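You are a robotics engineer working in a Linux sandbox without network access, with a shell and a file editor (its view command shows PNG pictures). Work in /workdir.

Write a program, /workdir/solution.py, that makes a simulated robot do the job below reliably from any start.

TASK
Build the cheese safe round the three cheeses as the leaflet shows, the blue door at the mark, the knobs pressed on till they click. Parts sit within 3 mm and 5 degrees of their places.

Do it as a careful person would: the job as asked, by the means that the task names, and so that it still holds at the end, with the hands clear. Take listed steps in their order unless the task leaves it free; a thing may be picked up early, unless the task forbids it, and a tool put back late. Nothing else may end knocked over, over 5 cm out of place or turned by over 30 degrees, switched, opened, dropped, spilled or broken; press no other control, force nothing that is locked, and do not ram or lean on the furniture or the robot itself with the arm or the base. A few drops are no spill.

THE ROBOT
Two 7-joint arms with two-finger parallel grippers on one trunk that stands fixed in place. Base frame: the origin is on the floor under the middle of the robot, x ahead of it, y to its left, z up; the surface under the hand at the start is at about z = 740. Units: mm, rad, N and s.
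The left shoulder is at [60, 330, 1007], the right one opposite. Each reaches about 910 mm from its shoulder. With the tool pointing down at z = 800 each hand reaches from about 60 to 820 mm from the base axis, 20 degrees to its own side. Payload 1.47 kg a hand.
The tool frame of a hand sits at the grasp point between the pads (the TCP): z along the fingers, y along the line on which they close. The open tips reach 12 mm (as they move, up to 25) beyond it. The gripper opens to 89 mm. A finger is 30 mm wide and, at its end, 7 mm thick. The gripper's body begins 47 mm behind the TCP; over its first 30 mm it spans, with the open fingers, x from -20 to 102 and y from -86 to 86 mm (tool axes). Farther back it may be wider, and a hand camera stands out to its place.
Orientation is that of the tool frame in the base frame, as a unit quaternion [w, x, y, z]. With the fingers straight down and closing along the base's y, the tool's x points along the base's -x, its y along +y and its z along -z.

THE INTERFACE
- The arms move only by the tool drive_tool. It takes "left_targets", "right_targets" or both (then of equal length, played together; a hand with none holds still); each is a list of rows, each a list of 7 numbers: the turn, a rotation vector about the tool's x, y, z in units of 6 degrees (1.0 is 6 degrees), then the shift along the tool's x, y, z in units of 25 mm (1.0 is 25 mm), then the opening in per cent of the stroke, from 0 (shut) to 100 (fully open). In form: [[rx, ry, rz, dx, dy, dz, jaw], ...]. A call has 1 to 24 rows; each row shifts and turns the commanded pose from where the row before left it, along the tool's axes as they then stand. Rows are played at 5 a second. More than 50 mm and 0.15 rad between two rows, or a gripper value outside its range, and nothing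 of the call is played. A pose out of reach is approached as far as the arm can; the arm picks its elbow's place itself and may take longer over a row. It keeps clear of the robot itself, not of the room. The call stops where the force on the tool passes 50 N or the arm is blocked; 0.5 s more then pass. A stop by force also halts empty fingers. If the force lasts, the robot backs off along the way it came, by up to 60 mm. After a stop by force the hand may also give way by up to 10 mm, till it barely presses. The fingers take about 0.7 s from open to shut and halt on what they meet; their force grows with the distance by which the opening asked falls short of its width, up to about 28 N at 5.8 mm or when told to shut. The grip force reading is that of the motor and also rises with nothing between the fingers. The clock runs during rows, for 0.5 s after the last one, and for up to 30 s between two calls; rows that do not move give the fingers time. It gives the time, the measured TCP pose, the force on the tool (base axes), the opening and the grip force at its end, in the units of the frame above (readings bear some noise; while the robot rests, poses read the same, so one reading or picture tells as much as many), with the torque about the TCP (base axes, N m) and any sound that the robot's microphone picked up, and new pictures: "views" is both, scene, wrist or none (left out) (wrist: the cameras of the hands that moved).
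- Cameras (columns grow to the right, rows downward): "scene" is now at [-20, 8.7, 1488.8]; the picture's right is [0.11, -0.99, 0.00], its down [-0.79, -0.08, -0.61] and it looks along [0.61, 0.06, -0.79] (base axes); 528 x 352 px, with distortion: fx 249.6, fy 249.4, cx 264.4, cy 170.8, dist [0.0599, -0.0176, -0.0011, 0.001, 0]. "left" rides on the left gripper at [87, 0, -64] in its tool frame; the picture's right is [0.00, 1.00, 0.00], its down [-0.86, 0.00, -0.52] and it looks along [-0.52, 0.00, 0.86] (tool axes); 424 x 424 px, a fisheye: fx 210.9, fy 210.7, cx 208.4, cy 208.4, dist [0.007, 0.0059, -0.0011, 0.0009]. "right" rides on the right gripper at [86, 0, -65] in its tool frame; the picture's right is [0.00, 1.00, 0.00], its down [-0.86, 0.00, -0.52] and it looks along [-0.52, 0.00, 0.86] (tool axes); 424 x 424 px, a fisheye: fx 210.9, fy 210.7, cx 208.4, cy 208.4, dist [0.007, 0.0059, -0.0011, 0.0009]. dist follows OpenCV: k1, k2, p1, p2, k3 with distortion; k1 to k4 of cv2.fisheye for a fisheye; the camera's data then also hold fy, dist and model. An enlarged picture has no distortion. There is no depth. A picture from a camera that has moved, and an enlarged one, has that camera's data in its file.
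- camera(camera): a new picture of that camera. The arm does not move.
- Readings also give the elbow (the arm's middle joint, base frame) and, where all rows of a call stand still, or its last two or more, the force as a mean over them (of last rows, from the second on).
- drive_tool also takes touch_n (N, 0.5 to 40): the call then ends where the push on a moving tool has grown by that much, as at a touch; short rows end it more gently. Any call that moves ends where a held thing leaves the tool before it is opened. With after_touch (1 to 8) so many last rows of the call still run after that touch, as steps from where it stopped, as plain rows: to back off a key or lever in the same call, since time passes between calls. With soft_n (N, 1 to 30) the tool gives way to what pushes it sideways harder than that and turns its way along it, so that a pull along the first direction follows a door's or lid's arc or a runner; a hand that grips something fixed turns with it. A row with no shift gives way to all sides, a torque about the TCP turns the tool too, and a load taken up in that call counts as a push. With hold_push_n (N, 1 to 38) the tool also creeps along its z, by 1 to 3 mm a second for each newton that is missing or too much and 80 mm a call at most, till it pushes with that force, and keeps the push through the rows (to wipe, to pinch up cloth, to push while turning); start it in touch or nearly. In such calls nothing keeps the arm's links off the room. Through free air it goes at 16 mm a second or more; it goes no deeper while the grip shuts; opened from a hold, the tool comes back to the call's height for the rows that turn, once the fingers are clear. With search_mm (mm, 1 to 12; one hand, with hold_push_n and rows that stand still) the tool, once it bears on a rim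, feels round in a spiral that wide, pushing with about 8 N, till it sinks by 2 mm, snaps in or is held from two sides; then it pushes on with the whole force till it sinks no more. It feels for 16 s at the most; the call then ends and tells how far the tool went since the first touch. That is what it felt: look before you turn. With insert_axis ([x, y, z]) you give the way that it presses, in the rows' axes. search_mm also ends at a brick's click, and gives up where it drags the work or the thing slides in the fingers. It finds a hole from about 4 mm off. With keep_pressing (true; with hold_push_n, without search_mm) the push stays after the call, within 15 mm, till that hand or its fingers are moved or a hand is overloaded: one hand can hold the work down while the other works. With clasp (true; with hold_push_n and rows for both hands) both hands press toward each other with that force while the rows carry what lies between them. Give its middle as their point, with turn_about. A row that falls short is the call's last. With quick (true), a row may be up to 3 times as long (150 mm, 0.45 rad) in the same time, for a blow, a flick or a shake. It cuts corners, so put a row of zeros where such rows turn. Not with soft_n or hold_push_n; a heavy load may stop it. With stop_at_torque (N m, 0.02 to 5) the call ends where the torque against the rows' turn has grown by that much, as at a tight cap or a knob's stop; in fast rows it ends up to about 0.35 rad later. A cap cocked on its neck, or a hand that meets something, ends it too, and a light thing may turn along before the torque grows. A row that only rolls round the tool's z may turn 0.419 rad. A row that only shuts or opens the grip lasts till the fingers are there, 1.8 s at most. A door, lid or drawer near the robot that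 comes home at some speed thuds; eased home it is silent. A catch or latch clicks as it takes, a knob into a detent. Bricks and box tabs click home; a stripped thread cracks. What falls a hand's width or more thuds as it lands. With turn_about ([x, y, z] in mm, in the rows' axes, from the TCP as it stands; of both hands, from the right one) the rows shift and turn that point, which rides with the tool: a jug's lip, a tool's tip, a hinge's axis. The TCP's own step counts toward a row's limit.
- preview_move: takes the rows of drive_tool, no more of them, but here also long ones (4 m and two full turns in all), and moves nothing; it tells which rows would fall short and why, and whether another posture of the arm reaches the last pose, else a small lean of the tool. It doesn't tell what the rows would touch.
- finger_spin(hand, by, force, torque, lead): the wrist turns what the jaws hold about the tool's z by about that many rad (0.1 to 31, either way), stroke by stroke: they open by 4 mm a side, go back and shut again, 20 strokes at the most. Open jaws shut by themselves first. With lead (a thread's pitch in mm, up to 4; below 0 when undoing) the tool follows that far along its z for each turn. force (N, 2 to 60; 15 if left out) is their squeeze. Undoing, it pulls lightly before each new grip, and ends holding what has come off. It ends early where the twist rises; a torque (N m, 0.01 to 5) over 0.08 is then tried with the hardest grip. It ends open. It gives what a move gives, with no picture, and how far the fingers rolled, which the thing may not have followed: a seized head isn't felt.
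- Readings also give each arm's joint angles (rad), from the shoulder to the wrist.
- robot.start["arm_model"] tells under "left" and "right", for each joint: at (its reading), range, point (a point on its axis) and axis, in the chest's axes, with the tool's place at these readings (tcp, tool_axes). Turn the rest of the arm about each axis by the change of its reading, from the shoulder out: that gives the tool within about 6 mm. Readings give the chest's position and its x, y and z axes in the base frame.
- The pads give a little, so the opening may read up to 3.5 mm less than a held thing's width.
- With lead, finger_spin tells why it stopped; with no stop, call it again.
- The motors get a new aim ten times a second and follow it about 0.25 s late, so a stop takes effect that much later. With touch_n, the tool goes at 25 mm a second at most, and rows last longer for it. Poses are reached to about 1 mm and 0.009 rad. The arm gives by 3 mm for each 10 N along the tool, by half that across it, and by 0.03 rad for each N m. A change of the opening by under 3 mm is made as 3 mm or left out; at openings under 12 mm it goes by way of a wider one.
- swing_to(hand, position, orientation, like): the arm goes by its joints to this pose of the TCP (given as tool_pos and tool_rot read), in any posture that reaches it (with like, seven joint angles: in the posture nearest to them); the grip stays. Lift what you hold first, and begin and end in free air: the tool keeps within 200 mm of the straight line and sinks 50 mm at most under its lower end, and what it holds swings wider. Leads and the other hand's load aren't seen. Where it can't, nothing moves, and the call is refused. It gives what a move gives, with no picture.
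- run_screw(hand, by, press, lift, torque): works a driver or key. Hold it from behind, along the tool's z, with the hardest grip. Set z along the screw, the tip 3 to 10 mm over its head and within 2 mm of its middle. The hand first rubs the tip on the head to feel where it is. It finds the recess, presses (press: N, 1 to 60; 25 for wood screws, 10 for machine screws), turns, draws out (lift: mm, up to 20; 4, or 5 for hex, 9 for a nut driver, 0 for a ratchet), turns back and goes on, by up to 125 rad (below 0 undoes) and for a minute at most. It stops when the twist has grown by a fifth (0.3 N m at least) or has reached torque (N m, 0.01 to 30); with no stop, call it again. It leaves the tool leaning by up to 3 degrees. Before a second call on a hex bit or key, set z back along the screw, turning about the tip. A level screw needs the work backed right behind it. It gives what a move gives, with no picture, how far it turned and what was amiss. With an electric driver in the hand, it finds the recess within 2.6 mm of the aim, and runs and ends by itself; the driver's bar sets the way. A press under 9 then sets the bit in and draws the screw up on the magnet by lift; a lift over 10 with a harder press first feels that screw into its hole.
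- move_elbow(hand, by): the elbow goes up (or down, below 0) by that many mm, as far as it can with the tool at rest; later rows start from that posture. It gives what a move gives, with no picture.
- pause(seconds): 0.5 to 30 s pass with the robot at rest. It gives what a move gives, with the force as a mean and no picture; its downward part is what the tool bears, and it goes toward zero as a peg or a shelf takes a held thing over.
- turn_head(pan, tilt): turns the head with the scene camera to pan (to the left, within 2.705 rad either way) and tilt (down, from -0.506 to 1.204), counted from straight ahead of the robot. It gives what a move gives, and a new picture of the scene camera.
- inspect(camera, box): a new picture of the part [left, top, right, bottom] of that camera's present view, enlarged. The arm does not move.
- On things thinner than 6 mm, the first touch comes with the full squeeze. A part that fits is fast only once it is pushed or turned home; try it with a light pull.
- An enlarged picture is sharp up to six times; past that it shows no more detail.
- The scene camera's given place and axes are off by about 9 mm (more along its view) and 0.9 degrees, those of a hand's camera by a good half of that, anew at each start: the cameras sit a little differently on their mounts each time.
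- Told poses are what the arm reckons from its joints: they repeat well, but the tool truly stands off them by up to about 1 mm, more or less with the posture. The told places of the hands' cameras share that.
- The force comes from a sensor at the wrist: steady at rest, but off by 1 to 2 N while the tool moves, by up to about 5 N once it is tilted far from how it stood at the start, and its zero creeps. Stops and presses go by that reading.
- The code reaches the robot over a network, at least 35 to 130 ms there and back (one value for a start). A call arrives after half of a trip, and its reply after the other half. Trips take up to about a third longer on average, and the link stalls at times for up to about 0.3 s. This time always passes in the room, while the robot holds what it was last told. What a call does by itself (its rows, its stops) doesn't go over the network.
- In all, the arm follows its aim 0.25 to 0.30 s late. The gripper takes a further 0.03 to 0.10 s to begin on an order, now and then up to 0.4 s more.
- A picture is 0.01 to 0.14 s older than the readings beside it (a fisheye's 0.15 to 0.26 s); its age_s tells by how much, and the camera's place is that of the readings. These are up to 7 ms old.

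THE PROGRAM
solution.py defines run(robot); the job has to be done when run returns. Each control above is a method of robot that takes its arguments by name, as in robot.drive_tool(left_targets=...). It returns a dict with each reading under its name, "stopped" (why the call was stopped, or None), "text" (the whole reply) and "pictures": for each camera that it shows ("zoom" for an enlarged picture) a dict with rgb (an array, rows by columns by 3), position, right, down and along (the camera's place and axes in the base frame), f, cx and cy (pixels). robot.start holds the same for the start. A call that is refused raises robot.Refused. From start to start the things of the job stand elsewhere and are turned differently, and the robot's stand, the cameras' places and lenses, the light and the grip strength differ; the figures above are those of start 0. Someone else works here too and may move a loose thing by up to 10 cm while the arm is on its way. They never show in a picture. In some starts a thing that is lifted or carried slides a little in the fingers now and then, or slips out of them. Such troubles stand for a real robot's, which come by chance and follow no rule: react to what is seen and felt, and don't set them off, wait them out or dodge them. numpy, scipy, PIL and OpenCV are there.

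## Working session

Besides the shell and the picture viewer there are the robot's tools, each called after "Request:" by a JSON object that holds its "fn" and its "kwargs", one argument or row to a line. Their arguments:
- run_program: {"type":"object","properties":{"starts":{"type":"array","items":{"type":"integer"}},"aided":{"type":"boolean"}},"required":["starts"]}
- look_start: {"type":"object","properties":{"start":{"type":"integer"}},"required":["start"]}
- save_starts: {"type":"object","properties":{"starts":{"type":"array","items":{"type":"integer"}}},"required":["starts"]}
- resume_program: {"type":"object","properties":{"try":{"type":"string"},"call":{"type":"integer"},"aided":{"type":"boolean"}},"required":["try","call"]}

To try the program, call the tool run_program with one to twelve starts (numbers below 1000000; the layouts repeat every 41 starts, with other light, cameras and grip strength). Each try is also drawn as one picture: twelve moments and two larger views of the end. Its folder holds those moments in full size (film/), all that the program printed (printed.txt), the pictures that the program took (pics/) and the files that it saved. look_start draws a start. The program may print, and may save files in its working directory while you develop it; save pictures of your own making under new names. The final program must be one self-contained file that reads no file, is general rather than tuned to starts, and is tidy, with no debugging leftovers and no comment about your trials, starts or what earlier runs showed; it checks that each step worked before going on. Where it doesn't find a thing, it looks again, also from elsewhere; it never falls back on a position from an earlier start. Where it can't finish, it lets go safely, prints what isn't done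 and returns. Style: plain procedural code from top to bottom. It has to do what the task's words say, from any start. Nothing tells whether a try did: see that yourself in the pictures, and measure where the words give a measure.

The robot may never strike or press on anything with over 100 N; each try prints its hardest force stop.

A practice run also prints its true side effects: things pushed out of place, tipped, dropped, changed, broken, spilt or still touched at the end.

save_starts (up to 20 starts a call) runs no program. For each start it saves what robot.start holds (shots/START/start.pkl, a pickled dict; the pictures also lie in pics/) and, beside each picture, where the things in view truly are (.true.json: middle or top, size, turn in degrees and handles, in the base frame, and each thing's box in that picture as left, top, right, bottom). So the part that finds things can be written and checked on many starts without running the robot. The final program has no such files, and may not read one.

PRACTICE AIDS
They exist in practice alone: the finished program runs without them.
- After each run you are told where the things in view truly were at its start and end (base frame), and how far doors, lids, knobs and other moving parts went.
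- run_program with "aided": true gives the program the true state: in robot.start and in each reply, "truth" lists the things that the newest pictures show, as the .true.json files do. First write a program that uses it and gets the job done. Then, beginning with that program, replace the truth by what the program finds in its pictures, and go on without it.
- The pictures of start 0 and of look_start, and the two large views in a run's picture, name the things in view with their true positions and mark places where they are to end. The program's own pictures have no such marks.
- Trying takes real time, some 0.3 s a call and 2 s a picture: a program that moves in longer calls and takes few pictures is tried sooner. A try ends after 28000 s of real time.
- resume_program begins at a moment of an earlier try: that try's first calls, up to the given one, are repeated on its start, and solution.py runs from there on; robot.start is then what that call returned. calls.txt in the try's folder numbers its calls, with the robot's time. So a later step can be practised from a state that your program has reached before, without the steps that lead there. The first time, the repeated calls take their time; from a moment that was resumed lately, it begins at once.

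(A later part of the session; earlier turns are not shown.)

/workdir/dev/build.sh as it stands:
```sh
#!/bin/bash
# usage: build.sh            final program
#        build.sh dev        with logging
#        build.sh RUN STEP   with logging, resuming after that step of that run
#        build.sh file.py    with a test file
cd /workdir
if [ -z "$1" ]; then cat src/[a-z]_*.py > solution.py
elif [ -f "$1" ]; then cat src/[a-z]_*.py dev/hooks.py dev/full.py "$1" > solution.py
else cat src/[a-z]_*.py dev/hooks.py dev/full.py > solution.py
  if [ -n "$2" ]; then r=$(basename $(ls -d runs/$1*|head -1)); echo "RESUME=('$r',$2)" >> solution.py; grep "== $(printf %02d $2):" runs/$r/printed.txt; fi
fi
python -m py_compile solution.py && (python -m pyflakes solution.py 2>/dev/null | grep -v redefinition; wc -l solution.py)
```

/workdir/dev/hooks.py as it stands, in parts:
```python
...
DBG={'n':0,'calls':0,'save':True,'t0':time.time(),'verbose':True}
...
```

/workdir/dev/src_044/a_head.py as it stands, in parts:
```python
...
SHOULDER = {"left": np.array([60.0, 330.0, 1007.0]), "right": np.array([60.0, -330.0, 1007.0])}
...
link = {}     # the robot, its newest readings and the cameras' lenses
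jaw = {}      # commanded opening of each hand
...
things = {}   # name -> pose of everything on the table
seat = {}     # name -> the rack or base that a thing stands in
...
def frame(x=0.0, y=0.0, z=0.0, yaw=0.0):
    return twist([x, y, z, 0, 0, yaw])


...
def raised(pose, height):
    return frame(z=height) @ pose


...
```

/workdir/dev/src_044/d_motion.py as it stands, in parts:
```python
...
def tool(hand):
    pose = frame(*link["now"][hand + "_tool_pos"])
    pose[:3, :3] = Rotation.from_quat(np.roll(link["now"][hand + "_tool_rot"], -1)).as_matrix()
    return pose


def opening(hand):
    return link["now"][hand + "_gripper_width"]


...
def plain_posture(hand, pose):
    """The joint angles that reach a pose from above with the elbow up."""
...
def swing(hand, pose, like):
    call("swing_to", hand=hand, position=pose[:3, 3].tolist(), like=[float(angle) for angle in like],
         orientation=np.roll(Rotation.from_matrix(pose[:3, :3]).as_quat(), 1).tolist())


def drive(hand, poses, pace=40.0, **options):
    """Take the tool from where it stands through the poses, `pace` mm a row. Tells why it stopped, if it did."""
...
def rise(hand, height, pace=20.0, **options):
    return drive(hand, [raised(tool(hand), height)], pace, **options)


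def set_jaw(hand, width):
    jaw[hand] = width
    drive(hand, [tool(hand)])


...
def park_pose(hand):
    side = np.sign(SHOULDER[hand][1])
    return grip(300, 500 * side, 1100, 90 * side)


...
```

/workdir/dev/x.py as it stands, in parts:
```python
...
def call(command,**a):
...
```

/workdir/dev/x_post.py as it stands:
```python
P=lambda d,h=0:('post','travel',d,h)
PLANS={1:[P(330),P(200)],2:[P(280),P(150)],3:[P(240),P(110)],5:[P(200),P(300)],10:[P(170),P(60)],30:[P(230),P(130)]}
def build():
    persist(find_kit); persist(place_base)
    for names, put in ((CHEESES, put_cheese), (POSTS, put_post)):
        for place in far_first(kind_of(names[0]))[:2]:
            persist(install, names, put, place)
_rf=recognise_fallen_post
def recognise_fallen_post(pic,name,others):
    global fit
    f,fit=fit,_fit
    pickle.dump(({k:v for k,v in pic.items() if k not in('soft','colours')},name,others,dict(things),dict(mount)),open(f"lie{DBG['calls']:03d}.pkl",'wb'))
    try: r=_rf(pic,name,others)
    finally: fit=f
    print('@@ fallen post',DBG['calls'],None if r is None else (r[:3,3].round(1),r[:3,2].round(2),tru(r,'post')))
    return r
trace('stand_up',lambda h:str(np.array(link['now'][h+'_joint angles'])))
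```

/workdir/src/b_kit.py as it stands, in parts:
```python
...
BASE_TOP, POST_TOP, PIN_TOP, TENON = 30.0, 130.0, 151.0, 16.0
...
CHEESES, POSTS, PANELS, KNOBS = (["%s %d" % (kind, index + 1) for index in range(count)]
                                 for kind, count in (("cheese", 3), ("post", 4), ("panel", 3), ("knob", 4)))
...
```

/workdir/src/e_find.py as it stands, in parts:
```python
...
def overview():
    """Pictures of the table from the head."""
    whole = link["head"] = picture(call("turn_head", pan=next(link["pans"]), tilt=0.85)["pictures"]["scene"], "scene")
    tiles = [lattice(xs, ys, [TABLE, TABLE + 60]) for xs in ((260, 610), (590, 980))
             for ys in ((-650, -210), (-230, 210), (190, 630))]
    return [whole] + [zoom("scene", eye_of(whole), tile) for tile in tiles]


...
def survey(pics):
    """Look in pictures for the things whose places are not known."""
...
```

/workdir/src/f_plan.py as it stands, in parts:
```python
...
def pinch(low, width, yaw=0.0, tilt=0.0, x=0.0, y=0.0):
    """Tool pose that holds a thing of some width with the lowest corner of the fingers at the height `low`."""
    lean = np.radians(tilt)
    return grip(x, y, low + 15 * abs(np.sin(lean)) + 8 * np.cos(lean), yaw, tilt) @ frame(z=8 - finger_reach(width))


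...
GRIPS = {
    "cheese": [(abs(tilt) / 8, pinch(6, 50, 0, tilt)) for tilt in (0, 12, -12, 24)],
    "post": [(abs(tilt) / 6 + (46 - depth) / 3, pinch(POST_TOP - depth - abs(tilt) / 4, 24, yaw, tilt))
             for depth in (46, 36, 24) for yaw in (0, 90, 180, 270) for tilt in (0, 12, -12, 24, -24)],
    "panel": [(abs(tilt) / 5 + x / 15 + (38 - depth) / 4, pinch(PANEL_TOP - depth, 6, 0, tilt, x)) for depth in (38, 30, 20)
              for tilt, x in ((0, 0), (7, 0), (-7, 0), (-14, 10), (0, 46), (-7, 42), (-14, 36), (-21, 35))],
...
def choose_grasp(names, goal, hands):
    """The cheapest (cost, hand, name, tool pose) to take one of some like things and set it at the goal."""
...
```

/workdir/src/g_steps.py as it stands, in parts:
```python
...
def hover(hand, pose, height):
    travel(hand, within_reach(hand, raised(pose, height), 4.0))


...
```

```bash
cd /workdir; for s in 1 2 3 5 10 30; do echo "=== $s"; grep -E "@@|!!|stand_up" runs/046_start$s/printed.txt | cut -c1-210 | head -14; done
```

```text
=== 1
@@ layout 1 [('post', 'travel', 330, 0), ('post', 'travel', 200, 0)]
@@ inject post travel 330 0 at [435. 278. 966.] goal [641.  22. 770.] base [550.  90.]
!! [131] t=221.2 TROUBLE ('the post slipped out of the fingers',) in check_load < drive < travel < hover < bring < put_post
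@@ truth post [([-643, 263, 12], 90), ([361, 319, 831], 0), ([362, 259, 831], 0), ([363, 199, 831], 0), ([352, 24, 750], 0), ([431, -144, 750], 0), ([552, -181, 750], 0)]
!! [171] t=280.7 TROUBLE ('the post is not seen',) in search < look_again < look_again < persist < persist < build
!! [208] t=341.7 TROUBLE ('the post is not seen',) in search < look_again < look_again < persist < persist < build
!! [245] t=403.6 TROUBLE ('the post is not seen',) in search < look_again < look_again < persist < persist < build
!! [282] t=459.9 TROUBLE ('the post is not seen',) in search < look_again < look_again < persist < persist < build
!! [319] t=514.1 TROUBLE ('the post is not seen',) in search < look_again < look_again < persist < persist < build
!! [356] t=574.5 TROUBLE ('the post is not seen',) in search < look_again < look_again < persist < persist < build
!! [393] t=634.2 TROUBLE ('the post is not seen',) in search < look_again < look_again < persist < persist < build
!! [430] t=690.8 TROUBLE ('the post is not seen',) in search < look_again < look_again < persist < persist < build
=== 2
@@ layout 2 [('post', 'travel', 280, 0), ('post', 'travel', 150, 0)]
@@ inject post travel 280 0 at [495. 319. 966.] goal [618.  74. 770.] base [521. 130.]
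!! [139] t=258.3 TROUBLE ('the post slipped out of the fingers',) in check_load < drive < travel < hover < bring < put_post
@@ truth post [([631, 259, 752], 90), ([434, 408, 831], 0), ([449, 350, 831], 0), ([464, 292, 831], 0), ([613, -96, 750], 0), ([457, -181, 750], 0), ([491, -109, 750], 0)]
@@ found [('post 1', [692.0, 228.0, 752.0])]
@@ fallen post 154 (array([572.8, 292.1, 752. ]), array([ 0.88, -0.48, -0.  ]), 'truth-belief [-1.08 -0.81  0.  ]')
@@ fallen post 157 (array([572.9, 292.1, 752. ]), array([ 0.88, -0.48,  0.  ]), 'truth-belief [-1.12 -0.81  0.  ]')
  [168] stand_up t=309.5 ['left'] ->  pos [697.8 214.7 854.7] F [ 0.2  0.6 -0.4] w 42.0 g 0.0 [-0.13  0.78  0.45  1.32 -0.34  1.13 -1.18]
@@ fallen post 171 (array([695.2, 303.9, 752. ]), array([ 0.08, -1.  , -0.  ]), 'truth-belief [-0.79 -0.66  0.  ]')
  [182] stand_up t=342.4 ['left'] ->  pos [694.4 221.4 953.7] F [ 0.5  1.3 -0.6] w 42.0 g 0.0 [ 0.19  0.64 -0.03  1.18  0.01  1.32  1.6 ]
@@ fallen post 185 (array([695.9, 239.8, 756. ]), array([0., 0., 1.]), 'truth-belief [ 0.05  0.18 -0.5 ]')
@@ fallen post 188 (array([695.8, 239.9, 756. ]), array([0., 0., 1.]), 'truth-belief [ 0.25  0.09 -0.5 ]')
@@ inject post travel 150 0 at [679. 203. 836.] goal [620.  74. 770.] base [521. 130.]
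!! [194] t=358.6 TROUBLE ('the post slipped out of the fingers',) in check_load < drive < travel < hover < bring < put_post
=== 3
@@ layout 3 [('post', 'travel', 240, 0), ('post', 'travel', 110, 0)]
@@ inject post travel 240 0 at [483. 117. 966.] goal [ 557. -101.  770.] base [491. -10.]
!! [136] t=259.0 TROUBLE ('the post slipped out of the fingers',) in check_load < drive < travel < hover < bring < put_post
@@ truth post [([476, 138, 823], 0), ([373, 422, 831], 0), ([369, 362, 831], 0), ([365, 302, 831], 0), ([375, 197, 750], 0), ([304, 239, 750], 0), ([407, -359, 750], 0)]
@@ found [('post 1', [472.0, 144.0, 752.0])]
@@ fallen post 151 None
!! [151] t=278.1 TROUBLE ('the post is not where it was',) in locate < pick_up < install < persist < persist < build
@@ found [('post 1', [478.0, 147.0, 752.0])]
@@ fallen post 163 None
!! [163] t=300.0 TROUBLE ('the post is not where it was',) in locate < pick_up < install < persist < persist < build
@@ found [('post 1', [478.0, 147.0, 752.0])]
@@ fallen post 175 None
!! [175] t=321.5 TROUBLE ('the post is not where it was',) in locate < pick_up < install < persist < persist < build
@@ found [('post 1', [472.0, 144.0, 752.0])]
=== 5
@@ layout 5 [('post', 'travel', 200, 0), ('post', 'travel', 300, 0)]
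@@ inject post travel 200 0 at [471.  61. 861.] goal [ 561. -109.  770.] base [480. -30.]
!! [147] t=260.3 TROUBLE ('the post slipped out of the fingers',) in check_load < drive < travel < hover < bring < put_post
@@ truth post [([411, 326, 831], 0), ([415, 266, 831], 0), ([420, 206, 831], 0), ([489, 161, 752], 90), ([610, -539, 750], 0), ([431, -204, 750], 0), ([480, -227, 750], 0)]
@@ found [('post 4', [514.0, 84.0, 752.0])]
!! [159] t=272.1 TROUBLE ('no hand can take a post to its place',) in pick_up < install < persist < persist < build < run
@@ found [('post 4', [514.0, 84.0, 752.0])]
!! [168] t=278.7 TROUBLE ('no hand can take a post to its place',) in pick_up < install < persist < persist < build < run
@@ found [('post 4', [514.0, 84.0, 752.0])]
!! [177] t=284.7 TROUBLE ('no hand can take a post to its place',) in pick_up < install < persist < persist < build < run
@@ found [('post 4', [514.0, 84.0, 752.0])]
!! [186] t=290.8 TROUBLE ('no hand can take a post to its place',) in pick_up < install < persist < persist < build < run
@@ found [('post 4', [514.0, 84.0, 752.0])]
!! [195] t=296.8 TROUBLE ('no hand can take a post to its place',) in pick_up < install < persist < persist < build < run
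=== 10
@@ layout 10 [('post', 'travel', 170, 0), ('post', 'travel', 60, 0)]
@@ inject post travel 170 0 at [530. 155. 966.] goal [589.  11. 770.] base [510.  95.]
!! [115] t=229.7 TROUBLE ('the post slipped out of the fingers',) in check_load < drive < travel < hover < bring < put_post
@@ truth post [([592, 246, 781], 91), ([384, 426, 831], 0), ([368, 368, 831], 0), ([353, 310, 831], 0), ([334, 84, 750], 0), ([671, -240, 750], 0), ([296, 1, 750], 0)]
@@ found [('post 1', [573.0, 208.0, 752.0])]
@@ fallen post 130 (array([545.9, 197.4, 758.6]), array([0.67, 0.73, 0.11]), 'truth-belief [ 0.83 -0.86 15.03]')
@@ fallen post 133 (array([545.3, 197.1, 782.5]), array([ 0.66,  0.73, -0.17]), 'truth-belief [ 2.   -0.35  9.96]')
!! [136] t=267.9 TROUBLE ('the fingers met something on their way to the post',) in take < pick_up < install < persist < persist < build
@@ found [('post 1', [545.0, 197.0, 782.0])]
@@ fallen post 148 (array([547. , 198.8, 788. ]), array([ 0.67,  0.74, -0.1 ]), 'truth-belief [-0.2  -2.56 -0.52]')
  [158] stand_up t=311.7 ['left'] ->  pos [479.6 529.1 858.2] F [ 0.3  0.6 -0.2] w 42.1 g 0.1 [-0.48  0.01  0.04  2.47  0.01  0.4  -0.01]
@@ fallen post 161 (array([467. , 523.3, 752. ]), array([0.9 , 0.43, 0.  ]), 'truth-belief [ 1.2  -0.52 -0.  ]')
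  [171] stand_up t=341.1 ['left'] ->  pos [519.9 571.  952. ] F [-0.4  0.6  0. ] w 42.1 g 0.0 [-0.67  0.18  0.2   1.86 -0.04  1.1  -1.58]
@@ fallen post 175 (array([529.4, 549.3, 756. ]), array([0., 0., 1.]), 'truth-belief [ 1.6  -0.27 -0.5 ]')
=== 30
@@ layout 2 [('post', 'travel', 280, 0), ('post', 'travel', 150, 0)]
!! [110] t=220.7 TROUBLE ('the cheese slipped out of the fingers',) in check_load < drive < settle < g < set_in < put_cheese
@@ found [('cheese 3', [567.0, 92.0, 770.0])]
@@ inject post travel 280 0 at [517. 227. 966.] goal [611. -19. 770.] base [532.  60.]
!! [182] t=351.9 TROUBLE ('the post slipped out of the fingers',) in check_load < drive < travel < hover < bring < put_post
@@ truth post [([599, 238, 752], 90), ([452, 354, 831], 0), ([452, 294, 831], 0), ([453, 234, 831], 0), ([457, -492, 750], 0), ([528, -143, 750], 0), ([530, -432, 750], 0)]
@@ found [('post 1', [543.0, 205.0, 752.0])]
@@ fallen post 197 (array([542.3, 202.8, 752. ]), array([ 0.85,  0.52, -0.  ]), 'truth-belief [-0.97  0.14 -0.  ]')
  [207] stand_up t=394.5 ['left'] ->  pos [529.7 542.5 856.7] F [0.7 0.3 0.2] w 42.1 g 0.0 [-0.57  0.29  0.16  2.01 -0.07  0.85  0.04]
@@ fallen post 210 (array([493.1, 524.5, 752. ]), array([0.91, 0.42, 0.  ]), 'truth-belief [-0.45  0.37  0.  ]')
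  [220] stand_up t=423.0 ['left'] ->  pos [545.2 570.6 952.9] F [0.7 0.1 0.6] w 42.1 g 0.0 [-0.81  0.27  0.39  1.76 -0.1   1.14 -1.53]
@@ fallen post 224 (array([551.7, 554. , 756. ]), array([0., 0., 1.]), 'truth-belief [-0.68  0.01 -0.5 ]')
@@ fallen post 227 (array([551.6, 554.1, 756. ]), array([0., 0., 1.]), 'truth-belief [-0.57 -0.06 -0.5 ]')
@@ inject post travel 150 0 at [597. 124. 926.] goal [612. -19. 770.] base [532.  60.]
```

```bash
cd /workdir; ls dev; cat dev/t32.py; python dev/t32.py 2>&1 | tail -50
```

```text
a.py
b.py
build.sh
c.py
e1.py
e2.py
e3.py
e4.py
e5.py
e6.py
e7.py
e8.py
e9.py
ed.py
fits.sh
full.py
geo.py
heldcases.pkl
hooks.py
inject.py
kin.py
lay.py
layouts.pkl
lib0.py
log.sh
low.py
m.png
m2.png
mont.py
montage.py
off.py
p.py
p2.py
r1.py
r2.py
r3.py
r4.py
r5.py
r6.py
roundcases.pkl
slides.py
src_033
src_039
src_040
src_041
src_044
sv.py
t1.py
t10.py
t11.py
t12.py
t13.py
t14.py
t15.py
t16.py
t17.py
t18.py
t19.py
t2.py
t20.py
t21.py
t22.py
t23.py
t24.py
t25.py
t26.py
t27.py
t28.py
t29.py
t3.py
t30.py
t31.py
t32.py
t33.py
t34.py
t35.py
t36.py
t37.py
t4.py
t5.py
t6.py
t7.py
t8.py
t9.py
x.py
x_carry.py
x_drop.py
x_inj.py
x_post.py
x_sheet.py
x_thr.py
import re,glob,collections
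tot=collections.Counter(); 
for r in sorted(glob.glob('/workdir/runs/03[2-9]_*')+glob.glob('/workdir/runs/04[01]_*')):
    L=open(r+'/printed.txt').read().split('\n'); ev=[]; inj=False; n=collections.Counter()
    for l in L:
        if l.startswith('@@ inject'): inj=True
        m=re.search(r"TROUBLE \('the (\w+) slipped",l)
        if m:
            if not inj: ev.append(m[1].upper())
            inj=False
        m=re.search(r"(hand|head)#\d+ (\w+).*? slid \[([^\]]+)\] merit ([\d.]+)",l)
        if m:
            v=[float(x) for x in m[3].split()]
            if v[2]>3.8 and float(m[4])>0.7: ev.append(f"{m[2]}{v[2]:.0f}")
        if re.search(r"set_jaw .*', (0|17)\.0\]",l): n['grips']+=1
    s=int(r.split('start')[1]); print(r[-12:],'lay',s%41,n['grips'],ev)
/033_start14 lay 14 25 []
/033_start15 lay 15 23 ['KNOB', 'KNOB']
/033_start16 lay 16 24 ['ROOF', 'roof5']
/033_start17 lay 17 25 []
/033_start18 lay 18 21 ['post30', 'post16', 'KNOB']
/033_start19 lay 19 23 []
/034_start15 lay 15 9 ['KNOB']
/035_start15 lay 15 0 []
s/036_start0 lay 0 13 ['KNOB', 'KNOB']
/036_start15 lay 15 14 ['KNOB', 'KNOB']
/036_start16 lay 16 26 ['KNOB', 'KNOB', 'KNOB']
/036_start18 lay 18 12 ['KNOB', 'KNOB', 'KNOB', 'KNOB']
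s/037_start0 lay 0 18 ['KNOB', 'KNOB', 'KNOB']
/037_start15 lay 15 18 ['KNOB', 'KNOB', 'KNOB', 'KNOB', 'KNOB']
/037_start16 lay 16 19 ['KNOB', 'KNOB', 'KNOB', 'KNOB']
/037_start18 lay 18 18 ['KNOB', 'KNOB']
s/038_start0 lay 0 8 ['roof11']
/038_start15 lay 15 12 ['door6', 'panel8', 'door23', 'panel10']
/038_start16 lay 16 10 ['DOOR']
/038_start17 lay 17 17 ['panel8', 'panel6', 'panel21']
/038_start18 lay 18 22 ['panel23', 'DOOR', 'ROOF', 'ROOF', 'panel17']
s/038_start7 lay 7 14 ['panel20', 'panel17', 'ROOF']
/039_start42 lay 1 27 []
/039_start43 lay 2 7 []
/039_start44 lay 3 27 []
/039_start46 lay 5 8 []
/039_start51 lay 10 3 []
/039_start57 lay 16 27 []
/039_start59 lay 18 28 []
/039_start60 lay 19 12 ['post31']
/040_start41 lay 0 27 []
/040_start43 lay 2 6 []
/040_start45 lay 4 26 ['cheese8', 'panel7', 'knob4']
/040_start46 lay 5 17 ['panel17', 'panel5']
/040_start48 lay 7 16 []
/040_start50 lay 9 9 []
/040_start51 lay 10 14 []
/040_start56 lay 15 23 ['KNOB']
/040_start58 lay 17 25 []
/040_start60 lay 19 27 []
/041_start42 lay 1 24 []
/041_start43 lay 2 30 []
/041_start44 lay 3 24 []
/041_start46 lay 5 14 ['POST']
/041_start48 lay 7 30 []
/041_start50 lay 9 26 ['CHEESE', 'ROOF', 'KNOB']
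/041_start51 lay 10 15 []
/041_start52 lay 11 7 ['KNOB']
/041_start53 lay 12 26 []
/041_start56 lay 15 30 ['KNOB', 'panel24', 'KNOB']
```

```bash
cd /workdir
cat > dev/x_slide.py <<'E'
DBG['save']=False
def build():
    for hand in SHOULDER: swing(hand, park_pose(hand), plain_posture(hand, park_pose(hand)))
    pics=overview(); survey(pics)
    T=[t for t in link['robot'].start['truth'] if 'grooved' in t['name']]
    assert len(T)==4
    for n in POSTS:
        t=min(T,key=lambda t:np.linalg.norm(np.array(t['centre'][:2])-things[n][:2,3])); things[n]=frame(*t['centre'][:2],t['centre'][2]-67.5,t['yaw']); seat.pop(n)
    link['at work']=hand='left'
    GRIPS['post']=[(0,pinch(POST_TOP-72,24,yaw,45)) for yaw in (0,90,180,270)]
    c,_,name,pose=choose_grasp(POSTS,None,('left',)); print('@@ grasp',c,name)
    jaw[hand]=42; home=things.pop(name); hover(hand,pose,110); print('@@',drive(hand,[pose],5.0,touch_n=6.0),tool(hand)[:3,3]-pose[:3,3])
    def height():
        r=call('camera',camera='scene'); T=[t for t in r['truth'] if 'grooved' in t['name']]
        t=min(T,key=lambda t:np.linalg.norm(np.array(t['centre'][:2])-home[:2,3])); return t['centre'][2]-67.5-home[2,3]
    out=[]
    for i in range(22):
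        set_jaw(hand,0.0); z0=tool(hand)[2,3]; rise(hand,30,10.0); up=raised(pose,100)
        drive(hand,[up,raised(up,40),up]+[frame(0,-30,20)@up,up]*2+[raised(up,40),up],15.0); call('pause',seconds=4)
        s=tool(hand)[2,3]-z0-height(); out.append(round(s)); 
        if opening(hand)<12: out[-1]='OUT'; s=0
        drive(hand,[raised(pose,s+20)],20.0); rise(hand,-22,4.0,touch_n=6.0); set_jaw(hand,42.0); drive(hand,[pose],10.0,touch_n=8.0)
        if abs(height())>3: out.append('lost'); break
    print('@@ slides',out); DBG['tr']=out
E
dev/build.sh dev/x_slide.py
```

```text
2076 solution.py
```

Request:
{"fn": "run_program", "kwargs": {
  "starts": [0,15,16,18,30,46,50,56],
  "aided": true
}}

```text
start 0: the program ran to its end; ended at 478 s after 255 calls; force stops 0; side effects: none; picture: runs/047_start0/film.png
truly, at the start (base frame, mm): cheese safe base middle [722.0, -12.0, 757.0], turned 105.0 degrees; small round cheese middle [464.0, -150.0, 758.0], turned 167.0 degrees; small round cheese middle [502.0, -291.0, 758.0], turned -84.0 degrees; small round cheese middle [472.0, -370.0, 758.0], turned -168.0 degrees; grooved post middle [523.0, 276.0, 831.0], turned -91.0 degrees; grooved post middle [522.0, 216.0, 831.0], turned -91.0 degrees; grooved post middle [521.0, 156.0, 831.0], turned 89.0 degrees; grooved post middle [520.0, 96.0, 831.0], turned -1.0 degrees; gauze panel middle [688.0, 324.0, 810.0], turned -127.0 degrees; gauze panel middle [722.0, 299.0, 810.0], turned -127.0 degrees; gauze panel middle [755.0, 273.0, 810.0], turned -127.0 degrees; sliding door panel middle [790.0, 247.0, 829.0], turned -127.0 degrees; cheese safe roof middle [755.0, -371.0, 757.0], turned -164.0 degrees; post knob middle [538.0, -17.0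, 750.0], turned 158.0 degrees; post knob middle [433.0, 140.0, 750.0], turned 163.0 degrees; post knob middle [539.0, -70.0, 750.0], turned 62.0 degrees
truly, at the end (base frame, mm): cheese safe base middle [722.0, -12.0, 757.0], turned 105.0 degrees; small round cheese middle [464.0, -150.0, 758.0], turned 167.0 degrees; small round cheese middle [502.0, -291.0, 758.0], turned -84.0 degrees; small round cheese middle [472.0, -370.0, 758.0], turned -168.0 degrees; grooved post middle [523.0, 276.0, 831.0], turned -91.0 degrees; grooved post middle [522.0, 216.0, 831.0], turned -91.0 degrees; grooved post middle [521.0, 156.0, 831.0], turned 89.0 degrees; grooved post middle [520.0, 96.0, 831.0], turned -1.0 degrees; gauze panel middle [688.0, 324.0, 810.0], turned -127.0 degrees; gauze panel middle [722.0, 299.0, 810.0], turned -127.0 degrees; gauze panel middle [755.0, 273.0, 810.0], turned -127.0 degrees; sliding door panel middle [790.0, 247.0, 829.0], turned -127.0 degrees; cheese safe roof middle [755.0, -371.0, 757.0], turned -164.0 degrees; post knob middle [538.0, -17.0, 750.0], turned 158.0 degrees; post knob middle [433.0, 140.0, 750.0], turned 163.0 degrees; post knob middle [539.0, -70.0, 750.0], turned 62.0 degrees
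...............................................................................................................................................................................................................................................................................................................................................................................................
.......................................................................................................................................................................................................................................................................................................................................................................................................................................................................................................................................................................................................................................................................................................................................................................................................................................................................................................................................................................................................................................
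.......................................................................................................................................................................................................................................................................................................................................................................................................................................................................................................................................................................................................................................................................................................................................................................................................................................................................................................................................................................................................................................
== end 478.1 real 839 fitted 0 troubles [2, -1, -1, 0, 0, 0, -2, 0, 0, 0, -1, 16, -1, 0, -1, 0, -1, 0, 1, 0, 0, -1]

start 15: the program ran to its end; ended at 486 s after 255 calls; force stops 0; side effects: none; picture: runs/047_start15/film.png
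truly, at the start (base frame, mm): cheese safe base middle [636.0, 17.0, 757.0], turned -78.0 degrees; small round cheese middle [406.0, -188.0, 758.0], turned 128.0 degrees; small round cheese middle [413.0, -325.0, 758.0], turned 91.0 degrees; small round cheese middle [366.0, -429.0, 758.0], turned -128.0 degrees; grooved post middle [467.0, 396.0, 831.0], turned -97.0 degrees; grooved post middle [460.0, 337.0, 831.0], turned -97.0 degrees; grooved post middle [453.0, 277.0, 831.0], turned 83.0 degrees; grooved post middle [446.0, 217.0, 831.0], turned -7.0 degrees; gauze panel middle [558.0, 303.0, 810.0], turned -97.0 degrees; gauze panel middle [600.0, 298.0, 810.0], turned -97.0 degrees; gauze panel middle [641.0, 292.0, 810.0], turned -97.0 degrees; sliding door panel middle [685.0, 287.0, 829.0], turned -97.0 degrees; cheese safe roof middle [590.0, -313.0, 757.0], turned 4.0 degrees; post knob middle [450.0, 15.0, 750.0], turned 146.0 degrees; post knob middle [477.0, 125.0, 750.0], turned -62.0 degrees; post knob middle [408.0, 98.0, 750.0], turned 148.0 degrees
truly, at the end (base frame, mm): cheese safe base middle [636.0, 17.0, 757.0], turned -78.0 degrees; small round cheese middle [406.0, -188.0, 758.0], turned 128.0 degrees; small round cheese middle [413.0, -325.0, 758.0], turned 91.0 degrees; small round cheese middle [366.0, -429.0, 758.0], turned -128.0 degrees; grooved post middle [467.0, 396.0, 831.0], turned -97.0 degrees; grooved post middle [460.0, 336.0, 831.0], turned -97.0 degrees; grooved post middle [453.0, 277.0, 831.0], turned 83.0 degrees; grooved post middle [446.0, 216.0, 831.0], turned -7.0 degrees; gauze panel middle [558.0, 303.0, 810.0], turned -97.0 degrees; gauze panel middle [600.0, 298.0, 810.0], turned -97.0 degrees; gauze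 panel middle [641.0, 292.0, 810.0], turned -97.0 degrees; sliding door panel middle [685.0, 287.0, 829.0], turned -97.0 degrees; cheese safe roof middle [590.0, -313.0, 757.0], turned 4.0 degrees; post knob middle [450.0, 15.0, 750.0], turned 146.0 degrees; post knob middle [477.0, 125.0, 750.0], turned -62.0 degrees; post knob middle [408.0, 98.0, 750.0], turned 148.0 degrees
...............................................................................................................................................................................................................................................................................................................................................................................................
.......................................................................................................................................................................................................................................................................................................................................................................................................................................................................................................................................................................................................................................................................................................................................................................................................................................................................................................................................................................................................................................
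.......................................................................................................................................................................................................................................................................................................................................................................................................................................................................................................................................................................................................................................................................................................................................................................................................................................................................................................................................................................................................................................
== end 486.1 real 852 fitted 0 troubles [0, 0, -1, 0, 0, 0, 0, 0, 0, -1, 24, -1, 0, -1, 0, -1, -1, 0, 0, 0, -1, -1]

start 16: the program ran to its end; ended at 99 s after 48 calls; force stops 0; side effects: none; picture: runs/047_start16/film.png
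truly, at the start (base frame, mm): cheese safe base middle [500.0, 94.0, 757.0], turned 97.0 degrees; small round cheese middle [332.0, -165.0, 758.0], turned 150.0 degrees; small round cheese middle [331.0, -256.0, 758.0], turned 141.0 degrees; small round cheese middle [309.0, -364.0, 758.0], turned 10.0 degrees; grooved post middle [339.0, 459.0, 831.0], turned -83.0 degrees; grooved post middle [346.0, 399.0, 831.0], turned -83.0 degrees; grooved post middle [353.0, 340.0, 831.0], turned 97.0 degrees; grooved post middle [359.0, 280.0, 831.0], turned 7.0 degrees; gauze panel middle [470.0, 336.0, 810.0], turned -90.0 degrees; gauze panel middle [512.0, 337.0, 810.0], turned -90.0 degrees; gauze panel middle [554.0, 337.0, 810.0], turned -90.0 degrees; sliding door panel middle [598.0, 337.0, 829.0], turned -90.0 degrees; cheese safe roof middle [534.0, -233.0, 757.0], turned 90.0 degrees; post knob middle [354.0, 138.0, 750.0], turned -13.0 degrees; post knob middle [359.0, 92.0, 750.0], turned -86.0 degrees; post knob middle [280.0, -13.0, 750.0], turned -67.0 degrees
truly, at the end (base frame, mm): cheese safe base middle [500.0, 94.0, 757.0], turned 97.0 degrees; small round cheese middle [332.0, -165.0, 758.0], turned 150.0 degrees; small round cheese middle [331.0, -256.0, 758.0], turned 141.0 degrees; small round cheese middle [309.0, -364.0, 758.0], turned 10.0 degrees; grooved post middle [328.0, 546.0, 764.0], turned 97.0 degrees; grooved post middle [346.0, 399.0, 831.0], turned -83.0 degrees; grooved post middle [353.0, 340.0, 831.0], turned 97.0 degrees; grooved post middle [359.0, 280.0, 831.0], turned 7.0 degrees; gauze panel middle [470.0, 336.0, 810.0], turned -90.0 degrees; gauze panel middle [512.0, 337.0, 810.0], turned -90.0 degrees; gauze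 panel middle [554.0, 337.0, 810.0], turned -90.0 degrees; sliding door panel middle [598.0, 337.0, 829.0], turned -90.0 degrees; cheese safe roof middle [534.0, -233.0, 757.0], turned 90.0 degrees; post knob middle [354.0, 138.0, 750.0], turned -13.0 degrees; post knob middle [359.0, 92.0, 750.0], turned -86.0 degrees; post knob middle [280.0, -13.0, 750.0], turned -67.0 degrees
........................................................................................................................................................................................................................................................................................................................................................................................................................................................
.......................................................................................................................................................................................................................................................................................................................................................................................................................................................................................................................................................................................................................................................................................................................................................................................................................................................................................................................................................................................................................................
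.......................................................................................................................................................................................................................................................................................................................................................................................................................................................................................................................................................................................................................................................................................................................................................................................................................................................................................................................................................................................................................................
== end 98.7 real 182 fitted 0 troubles [-1, 0, 15, 'lost']

start 18: the program ran to its end; ended at 430 s after 222 calls; force stops 0; side effects: none; picture: runs/047_start18/film.png
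truly, at the start (base frame, mm): cheese safe base middle [562.0, 57.0, 757.0], turned -79.0 degrees; small round cheese middle [407.0, -148.0, 758.0], turned -127.0 degrees; small round cheese middle [313.0, -302.0, 758.0], turned -173.0 degrees; small round cheese middle [427.0, -482.0, 758.0], turned -95.0 degrees; grooved post middle [365.0, 450.0, 831.0], turned -83.0 degrees; grooved post middle [372.0, 390.0, 831.0], turned -83.0 degrees; grooved post middle [379.0, 331.0, 831.0], turned 97.0 degrees; grooved post middle [386.0, 271.0, 831.0], turned 7.0 degrees; gauze panel middle [503.0, 301.0, 810.0], turned -65.0 degrees; gauze panel middle [541.0, 319.0, 810.0], turned -65.0 degrees; gauze panel middle [579.0, 336.0, 810.0], turned -65.0 degrees; sliding door panel middle [618.0, 355.0, 829.0], turned -65.0 degrees; cheese safe roof middle [628.0, -293.0, 757.0], turned 179.0 degrees; post knob middle [396.0, 194.0, 750.0], turned -61.0 degrees; post knob middle [390.0, 21.0, 750.0], turned 109.0 degrees; post knob middle [344.0, 47.0, 750.0], turned 4.0 degrees
truly, at the end (base frame, mm): cheese safe base middle [562.0, 57.0, 757.0], turned -79.0 degrees; small round cheese middle [407.0, -148.0, 758.0], turned -127.0 degrees; small round cheese middle [313.0, -302.0, 758.0], turned -173.0 degrees; small round cheese middle [427.0, -482.0, 758.0], turned -95.0 degrees; grooved post middle [365.0, 450.0, 831.0], turned -83.0 degrees; grooved post middle [372.0, 391.0, 831.0], turned -83.0 degrees; grooved post middle [379.0, 331.0, 831.0], turned 97.0 degrees; grooved post middle [386.0, 271.0, 831.0], turned 7.0 degrees; gauze panel middle [503.0, 301.0, 810.0], turned -65.0 degrees; gauze panel middle [541.0, 319.0, 810.0], turned -65.0 degrees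; gauze panel middle [579.0, 336.0, 810.0], turned -65.0 degrees; sliding door panel middle [618.0, 355.0, 829.0], turned -65.0 degrees; cheese safe roof middle [628.0, -293.0, 757.0], turned 179.0 degrees; post knob middle [396.0, 194.0, 750.0], turned -61.0 degrees; post knob middle [390.0, 21.0, 750.0], turned 109.0 degrees; post knob middle [344.0, 47.0, 750.0], turned 4.0 degrees
.............................................................................................................................................................................................................................................................................................................................................................................................
.......................................................................................................................................................................................................................................................................................................................................................................................................................................................................................................................................................................................................................................................................................................................................................................................................................................................................................................................................................................................................................................
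.......................................................................................................................................................................................................................................................................................................................................................................................................................................................................................................................................................................................................................................................................................................................................................................................................................................................................................................................................................................................................................................
== end 429.6 real 792 fitted 0 troubles [0, -1, -1, 0, -1, 3, 41, -1, -1, -1, 0, 0, -1, -1, -1, 0, -1, -1, 2, 'lost']

start 30: the program ran to its end; ended at 460 s after 255 calls; force stops 0; side effects: none; picture: runs/047_start30/film.png
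truly, at the start (base frame, mm): cheese safe base middle [641.0, 101.0, 757.0], turned -166.0 degrees; small round cheese middle [457.0, -89.0, 758.0], turned -166.0 degrees; small round cheese middle [453.0, -195.0, 758.0], turned -14.0 degrees; small round cheese middle [449.0, -400.0, 758.0], turned 68.0 degrees; grooved post middle [452.0, 414.0, 831.0], turned -90.0 degrees; grooved post middle [452.0, 354.0, 831.0], turned -90.0 degrees; grooved post middle [452.0, 294.0, 831.0], turned 90.0 degrees; grooved post middle [453.0, 234.0, 831.0], turned 0.0 degrees; gauze panel middle [595.0, 357.0, 810.0], turned -70.0 degrees; gauze panel middle [634.0, 371.0, 810.0], turned -70.0 degrees; gauze panel middle [673.0, 386.0, 810.0], turned -70.0 degrees; sliding door panel middle [715.0, 401.0, 829.0], turned -70.0 degrees; cheese safe roof middle [652.0, -286.0, 757.0], turned 131.0 degrees; post knob middle [429.0, 42.0, 750.0], turned 32.0 degrees; post knob middle [394.0, 153.0, 750.0], turned 22.0 degrees; post knob middle [442.0, 100.0, 750.0], turned -159.0 degrees
truly, at the end (base frame, mm): cheese safe base middle [641.0, 101.0, 757.0], turned -166.0 degrees; small round cheese middle [457.0, -89.0, 758.0], turned -166.0 degrees; small round cheese middle [453.0, -195.0, 758.0], turned -14.0 degrees; small round cheese middle [449.0, -400.0, 758.0], turned 68.0 degrees; grooved post middle [452.0, 414.0, 831.0], turned -90.0 degrees; grooved post middle [452.0, 353.0, 831.0], turned -90.0 degrees; grooved post middle [452.0, 293.0, 831.0], turned 90.0 degrees; grooved post middle [452.0, 234.0, 831.0], turned 0.0 degrees; gauze panel middle [595.0, 357.0, 810.0], turned -70.0 degrees; gauze panel middle [634.0, 371.0, 810.0], turned -70.0 degrees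; gauze panel middle [673.0, 386.0, 810.0], turned -70.0 degrees; sliding door panel middle [715.0, 401.0, 829.0], turned -70.0 degrees; cheese safe roof middle [652.0, -286.0, 757.0], turned 131.0 degrees; post knob middle [429.0, 42.0, 750.0], turned 32.0 degrees; post knob middle [394.0, 153.0, 750.0], turned 22.0 degrees; post knob middle [442.0, 100.0, 750.0], turned -159.0 degrees
.................................................................................................................................................................................................................................................................................................................................................................................................
.......................................................................................................................................................................................................................................................................................................................................................................................................................................................................................................................................................................................................................................................................................................................................................................................................................................................................................................................................................................................................................................
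.......................................................................................................................................................................................................................................................................................................................................................................................................................................................................................................................................................................................................................................................................................................................................................................................................................................................................................................................................................................................................................................
== end 459.6 real 856 fitted 0 troubles [-1, 0, 0, 0, 0, 0, 0, 0, 0, 0, 0, 0, -1, -1, -1, -1, -1, 1, 0, -1, 0, 0]

start 46: the program ran to its end; ended at 58 s after 26 calls; force stops 0; side effects: none; picture: runs/047_start46/film.png
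truly, at the start (base frame, mm): cheese safe base middle [559.0, -30.0, 757.0], turned -178.0 degrees; small round cheese middle [420.0, -273.0, 758.0], turned -138.0 degrees; small round cheese middle [424.0, -412.0, 758.0], turned 21.0 degrees; small round cheese middle [518.0, -554.0, 758.0], turned -160.0 degrees; grooved post middle [411.0, 326.0, 831.0], turned -86.0 degrees; grooved post middle [416.0, 266.0, 831.0], turned -86.0 degrees; grooved post middle [420.0, 206.0, 831.0], turned 94.0 degrees; grooved post middle [425.0, 146.0, 831.0], turned 4.0 degrees; gauze panel middle [515.0, 234.0, 810.0], turned -75.0 degrees; gauze panel middle [556.0, 245.0, 810.0], turned -75.0 degrees; gauze panel middle [596.0, 256.0, 810.0], turned -75.0 degrees; sliding door panel middle [639.0, 268.0, 829.0], turned -75.0 degrees; cheese safe roof middle [623.0, -331.0, 757.0], turned -120.0 degrees; post knob middle [415.0, 63.0, 750.0], turned 110.0 degrees; post knob middle [402.0, -3.0, 750.0], turned 61.0 degrees; post knob middle [363.0, -59.0, 750.0], turned 174.0 degrees
truly, at the end (base frame, mm): cheese safe base middle [559.0, -30.0, 757.0], turned -178.0 degrees; small round cheese middle [420.0, -273.0, 758.0], turned -138.0 degrees; small round cheese middle [424.0, -412.0, 758.0], turned 21.0 degrees; small round cheese middle [518.0, -554.0, 758.0], turned -160.0 degrees; grooved post middle [403.0, 413.0, 764.0], turned 94.0 degrees; grooved post middle [416.0, 266.0, 831.0], turned -86.0 degrees; grooved post middle [420.0, 206.0, 831.0], turned 94.0 degrees; grooved post middle [425.0, 146.0, 831.0], turned 4.0 degrees; gauze panel middle [515.0, 234.0, 810.0], turned -75.0 degrees; gauze panel middle [556.0, 245.0, 810.0], turned -75.0 degrees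; gauze panel middle [596.0, 256.0, 810.0], turned -75.0 degrees; sliding door panel middle [639.0, 268.0, 829.0], turned -75.0 degrees; cheese safe roof middle [623.0, -331.0, 757.0], turned -120.0 degrees; post knob middle [415.0, 63.0, 750.0], turned 110.0 degrees; post knob middle [402.0, -3.0, 750.0], turned 61.0 degrees; post knob middle [363.0, -59.0, 750.0], turned 174.0 degrees
...............................................................................................................................................................................................................................................................................................................................................................................................................................................................
.......................................................................................................................................................................................................................................................................................................................................................................................................................................................................................................................................................................................................................................................................................................................................................................................................................................................................................................................................................................................................................................
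.......................................................................................................................................................................................................................................................................................................................................................................................................................................................................................................................................................................................................................................................................................................................................................................................................................................................................................................................................................................................................................................
== end 58.3 real 103 fitted 0 troubles [14, 'lost']

start 50: the program ran to its end; ended at 477 s after 255 calls; force stops 0; side effects: none; picture: runs/047_start50/film.png
truly, at the start (base frame, mm): cheese safe base middle [733.0, -3.0, 757.0], turned 41.0 degrees; small round cheese middle [462.0, -101.0, 758.0], turned -40.0 degrees; small round cheese middle [541.0, -326.0, 758.0], turned -147.0 degrees; small round cheese middle [654.0, -511.0, 758.0], turned -124.0 degrees; grooved post middle [561.0, 382.0, 831.0], turned -96.0 degrees; grooved post middle [554.0, 323.0, 831.0], turned -96.0 degrees; grooved post middle [547.0, 263.0, 831.0], turned 84.0 degrees; grooved post middle [540.0, 203.0, 831.0], turned -6.0 degrees; gauze panel middle [656.0,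 321.0, 810.0], turned -108.0 degrees; gauze panel middle [696.0, 308.0, 810.0], turned -108.0 degrees; gauze panel middle [736.0, 295.0, 810.0], turned -108.0 degrees; sliding door panel middle [778.0, 281.0, 829.0], turned -108.0 degrees; cheese safe roof middle [729.0, -335.0, 757.0], turned -5.0 degrees; post knob middle [493.0, -36.0, 750.0], turned -147.0 degrees; post knob middle [512.0, 132.0, 750.0], turned 36.0 degrees; post knob middle [554.0, 39.0, 750.0], turned 16.0 degrees
truly, at the end (base frame, mm): cheese safe base middle [733.0, -3.0, 757.0], turned 41.0 degrees; small round cheese middle [462.0, -101.0, 758.0], turned -40.0 degrees; small round cheese middle [541.0, -326.0, 758.0], turned -147.0 degrees; small round cheese middle [654.0, -511.0, 758.0], turned -124.0 degrees; grooved post middle [561.0, 382.0, 831.0], turned -96.0 degrees; grooved post middle [554.0, 323.0, 831.0], turned -96.0 degrees; grooved post middle [547.0, 263.0, 831.0], turned 84.0 degrees; grooved post middle [541.0, 204.0, 831.0], turned -6.0 degrees; gauze panel middle [656.0, 321.0, 810.0], turned -108.0 degrees; gauze panel middle [696.0, 308.0, 810.0], turned -108.0 degrees; gauze panel middle [736.0, 295.0, 810.0], turned -108.0 degrees; sliding door panel middle [778.0, 281.0, 829.0], turned -108.0 degrees; cheese safe roof middle [729.0, -335.0, 757.0], turned -5.0 degrees; post knob middle [493.0, -36.0, 750.0], turned -147.0 degrees; post knob middle [512.0, 132.0, 750.0], turned 36.0 degrees; post knob middle [554.0, 39.0, 750.0], turned 16.0 degrees
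.............................................................................................................................................................................................................................................................................................................................................................................................
.......................................................................................................................................................................................................................................................................................................................................................................................................................................................................................................................................................................................................................................................................................................................................................................................................................................................................................................................................................................................................................................
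.......................................................................................................................................................................................................................................................................................................................................................................................................................................................................................................................................................................................................................................................................................................................................................................................................................................................................................................................................................................................................................................
== end 476.6 real 845 fitted 0 troubles [-1, 0, -1, -1, -1, -1, 18, -1, 0, 0, -1, 0, -1, 0, -1, 0, 0, 1, 2, -1, 0, 0]

start 56: the program ran to its end; ended at 485 s after 255 calls; force stops 0; side effects: none; picture: runs/047_start56/film.png
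truly, at the start (base frame, mm): cheese safe base middle [636.0, 17.0, 757.0], turned -78.0 degrees; small round cheese middle [406.0, -188.0, 758.0], turned 128.0 degrees; small round cheese middle [413.0, -325.0, 758.0], turned 91.0 degrees; small round cheese middle [366.0, -429.0, 758.0], turned -128.0 degrees; grooved post middle [467.0, 396.0, 831.0], turned -97.0 degrees; grooved post middle [460.0, 337.0, 831.0], turned -97.0 degrees; grooved post middle [453.0, 277.0, 831.0], turned 83.0 degrees; grooved post middle [446.0, 217.0, 831.0], turned -7.0 degrees; gauze panel middle [558.0, 303.0, 810.0], turned -97.0 degrees; gauze panel middle [600.0, 298.0, 810.0], turned -97.0 degrees; gauze panel middle [641.0, 292.0, 810.0], turned -97.0 degrees; sliding door panel middle [685.0, 287.0, 829.0], turned -97.0 degrees; cheese safe roof middle [590.0, -313.0, 757.0], turned 4.0 degrees; post knob middle [450.0, 15.0, 750.0], turned 146.0 degrees; post knob middle [477.0, 125.0, 750.0], turned -62.0 degrees; post knob middle [408.0, 98.0, 750.0], turned 148.0 degrees
truly, at the end (base frame, mm): cheese safe base middle [636.0, 17.0, 757.0], turned -78.0 degrees; small round cheese middle [406.0, -188.0, 758.0], turned 128.0 degrees; small round cheese middle [413.0, -325.0, 758.0], turned 91.0 degrees; small round cheese middle [366.0, -429.0, 758.0], turned -128.0 degrees; grooved post middle [467.0, 397.0, 831.0], turned -97.0 degrees; grooved post middle [460.0, 338.0, 831.0], turned -97.0 degrees; grooved post middle [453.0, 278.0, 831.0], turned 83.0 degrees; grooved post middle [446.0, 218.0, 831.0], turned -7.0 degrees; gauze panel middle [558.0, 303.0, 810.0], turned -97.0 degrees; gauze panel middle [600.0, 298.0, 810.0], turned -97.0 degrees; gauze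 panel middle [641.0, 292.0, 810.0], turned -97.0 degrees; sliding door panel middle [685.0, 287.0, 829.0], turned -97.0 degrees; cheese safe roof middle [590.0, -313.0, 757.0], turned 4.0 degrees; post knob middle [450.0, 15.0, 750.0], turned 146.0 degrees; post knob middle [477.0, 125.0, 750.0], turned -62.0 degrees; post knob middle [408.0, 98.0, 750.0], turned 148.0 degrees
.....................................................................................................................................................................................................................................................................................................................................................................................................
.......................................................................................................................................................................................................................................................................................................................................................................................................................................................................................................................................................................................................................................................................................................................................................................................................................................................................................................................................................................................................................................
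.......................................................................................................................................................................................................................................................................................................................................................................................................................................................................................................................................................................................................................................................................................................................................................................................................................................................................................................................................................................................................................................
== end 485.4 real 899 fitted 0 troubles [2, 1, 0, 0, 0, 0, 0, 0, 0, -2, 0, 3, -1, 0, 0, 0, -1, 0, 0, 0, 0, 0]
```

```bash
cd /workdir; grep -E "@@|!!|stand_up|grasp cost" runs/046_start10/printed.txt | cut -c1-210 | sed -n 14,48p; grep -E "@@|!!" runs/046_start2/printed.txt | cut -c1-210 | sed -n 11,16p
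```

```text
!! [136] t=267.9 TROUBLE ('the fingers met something on their way to the post',) in take < pick_up < install < persist < persist < build
@@ found [('post 1', [545.0, 197.0, 782.0])]
@@ fallen post 148 (array([547. , 198.8, 788. ]), array([ 0.67,  0.74, -0.1 ]), 'truth-belief [-0.2  -2.56 -0.52]')
  [158] stand_up t=311.7 ['left'] ->  pos [479.6 529.1 858.2] F [ 0.3  0.6 -0.2] w 42.1 g 0.1 [-0.48  0.01  0.04  2.47  0.01  0.4  -0.01]
@@ fallen post 161 (array([467. , 523.3, 752. ]), array([0.9 , 0.43, 0.  ]), 'truth-belief [ 1.2  -0.52 -0.  ]')
  [171] stand_up t=341.1 ['left'] ->  pos [519.9 571.  952. ] F [-0.4  0.6  0. ] w 42.1 g 0.0 [-0.67  0.18  0.2   1.86 -0.04  1.1  -1.58]
  [171] grasp cost 1.7 left post 1 at [528. 552. 756.] tilt 0
@@ fallen post 175 (array([529.4, 549.3, 756. ]), array([0., 0., 1.]), 'truth-belief [ 1.6  -0.27 -0.5 ]')
  [175] grasp cost 1.3 left post 1 at [529.4  549.27 756.  ] tilt 0
@@ fallen post 178 (array([529.1, 549.3, 756. ]), array([0., 0., 1.]), 'truth-belief [ 1.91 -0.31 -0.5 ]')
@@ inject post travel 60 0 at [584.  48. 926.] goal [588.  12. 770.] base [510.  95.]
!! [185] t=370.0 TROUBLE ('the post slipped out of the fingers',) in check_load < drive < travel < hover < bring < put_post
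@@ truth post [([681, 115, 752], 90), ([384, 426, 831], 0), ([368, 368, 831], 0), ([353, 310, 831], 0), ([334, 84, 750], 0), ([671, -240, 750], 0), ([296, 1, 750], 0)]
@@ found [('post 1', [635.0, 64.0, 752.0])]
@@ fallen post 201 (array([632.9,  67.2, 752. ]), array([0.7 , 0.72, 0.  ]), 'truth-belief [ 1.15 -0.68  0.  ]')
  [212] stand_up t=429.7 ['left'] ->  pos [513.8 571.9 855.2] F [-0.4  1.  -0.3] w 42.1 g 0.1 [-0.17  0.3  -0.34  2.02  0.13  0.84  1.61]
@@ fallen post 215 (array([490. , 604.9, 752. ]), array([ 0.59, -0.81, -0.  ]), 'truth-belief [ 1.36 -0.21  0.  ]')
  [225] stand_up t=452.0 ['left'] ->  pos [529.1 551.9 857. ] F [-0.3  1.1 -0.3] w 42.1 g 0.0 [-0.12  0.31 -0.35  2.    0.14  0.85  1.65]
@@ fallen post 228 (array([490.5, 605.4, 752. ]), array([ 0.57, -0.82,  0.  ]), 'truth-belief [ 0.88 -0.05  0.  ]')
  [238] stand_up t=474.3 ['left'] ->  pos [528.3 551.5 856.2] F [-0.3  1.1 -0.4] w 42.1 g 0.1 [-0.1   0.31 -0.37  2.    0.15  0.85  1.64]
@@ fallen post 241 (array([490.5, 604.9, 752. ]), array([ 0.58, -0.82, -0.  ]), 'truth-belief [ 0.61 -0.73  0.  ]')
  [251] stand_up t=496.5 ['left'] ->  pos [528.3 550.8 855.1] F [-0.3  1.2 -0.3] w 42.1 g 0.1 [-0.08  0.32 -0.38  2.    0.16  0.86  1.63]
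@@ fallen post 254 (array([490.2, 604.5, 752. ]), array([ 0.58, -0.81, -0.  ]), 'truth-belief [ 1.57 -0.63 -0.  ]')
  [264] stand_up t=518.6 ['left'] ->  pos [527.7 553.1 854.7] F [-0.2  1.5  0.2] w 42.1 g 0.0 [-0.06  0.32 -0.41  2.    0.16  0.86  1.64]
@@ fallen post 267 (array([489.8, 605.5, 752. ]), array([ 0.58, -0.81,  0.  ]), 'truth-belief [ 0.79 -0.68  0.  ]')
  [277] stand_up t=541.4 ['left'] ->  pos [527.7 551.4 856.7] F [-0.7  1.7 -0.2] w 42.1 g 0.0 [-0.04  0.32 -0.42  2.    0.17  0.86  1.62]
@@ fallen post 280 (array([491. , 605.6, 752. ]), array([ 0.58, -0.82, -0.  ]), 'truth-belief [ 1.02 -0.45  0.  ]')
  [290] stand_up t=563.5 ['left'] ->  pos [528.5 551.1 856.4] F [-0.9  1.5 -0.1] w 42.1 g 0.1 [-0.03  0.31 -0.43  2.01  0.18  0.84  1.61]
@@ fallen post 293 (array([490.7, 604.7, 752. ]), array([ 0.58, -0.82,  0.  ]), 'truth-belief [ 1.41 -0.58  0.  ]')
  [303] stand_up t=586.0 ['left'] ->  pos [528.5 552.1 854.2] F [-0.5  1.5  0.2] w 42.1 g 0.0 [-0.03  0.33 -0.45  2.    0.18  0.85  1.61]
@@ fallen post 306 (array([489. , 603.3, 752. ]), array([ 0.58, -0.81, -0.  ]), 'truth-belief [ 1.57 -0.49  0.  ]')
  [316] stand_up t=608.2 ['left'] ->  pos [528.7 551.3 856.1] F [-0.4  1.6 -0.4] w 42.1 g 0.0 [-0.02  0.32 -0.45  2.01  0.19  0.85  1.61]
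!! [316] t=608.2 TROUBLE ('the post does not stay in place',) in pick_up < install < persist < persist < build < run
@@ found [('post 1', [490.0, 605.0, 752.0])]
@@ fallen post 328 (array([491.3, 604.2, 752. ]), array([ 0.58, -0.82, -0.  ]), 'truth-belief [ 0.78 -0.06  0.  ]')
@@ inject post travel 150 0 at [679. 203. 836.] goal [620.  74. 770.] base [521. 130.]
!! [194] t=358.6 TROUBLE ('the post slipped out of the fingers',) in check_load < drive < travel < hover < bring < put_post
@@ truth post [([682, 209, 823], 0), ([434, 408, 831], 0), ([449, 350, 831], 0), ([464, 292, 831], 0), ([613, -96, 750], 0), ([457, -181, 750], 0), ([491, -109, 750], 0)]
@@ found [('post 1', [672.0, 215.0, 752.0])]
@@ fallen post 209 None
!! [209] t=380.5 TROUBLE ('the post is not where it was',) in locate < pick_up < install < persist < persist < build
```

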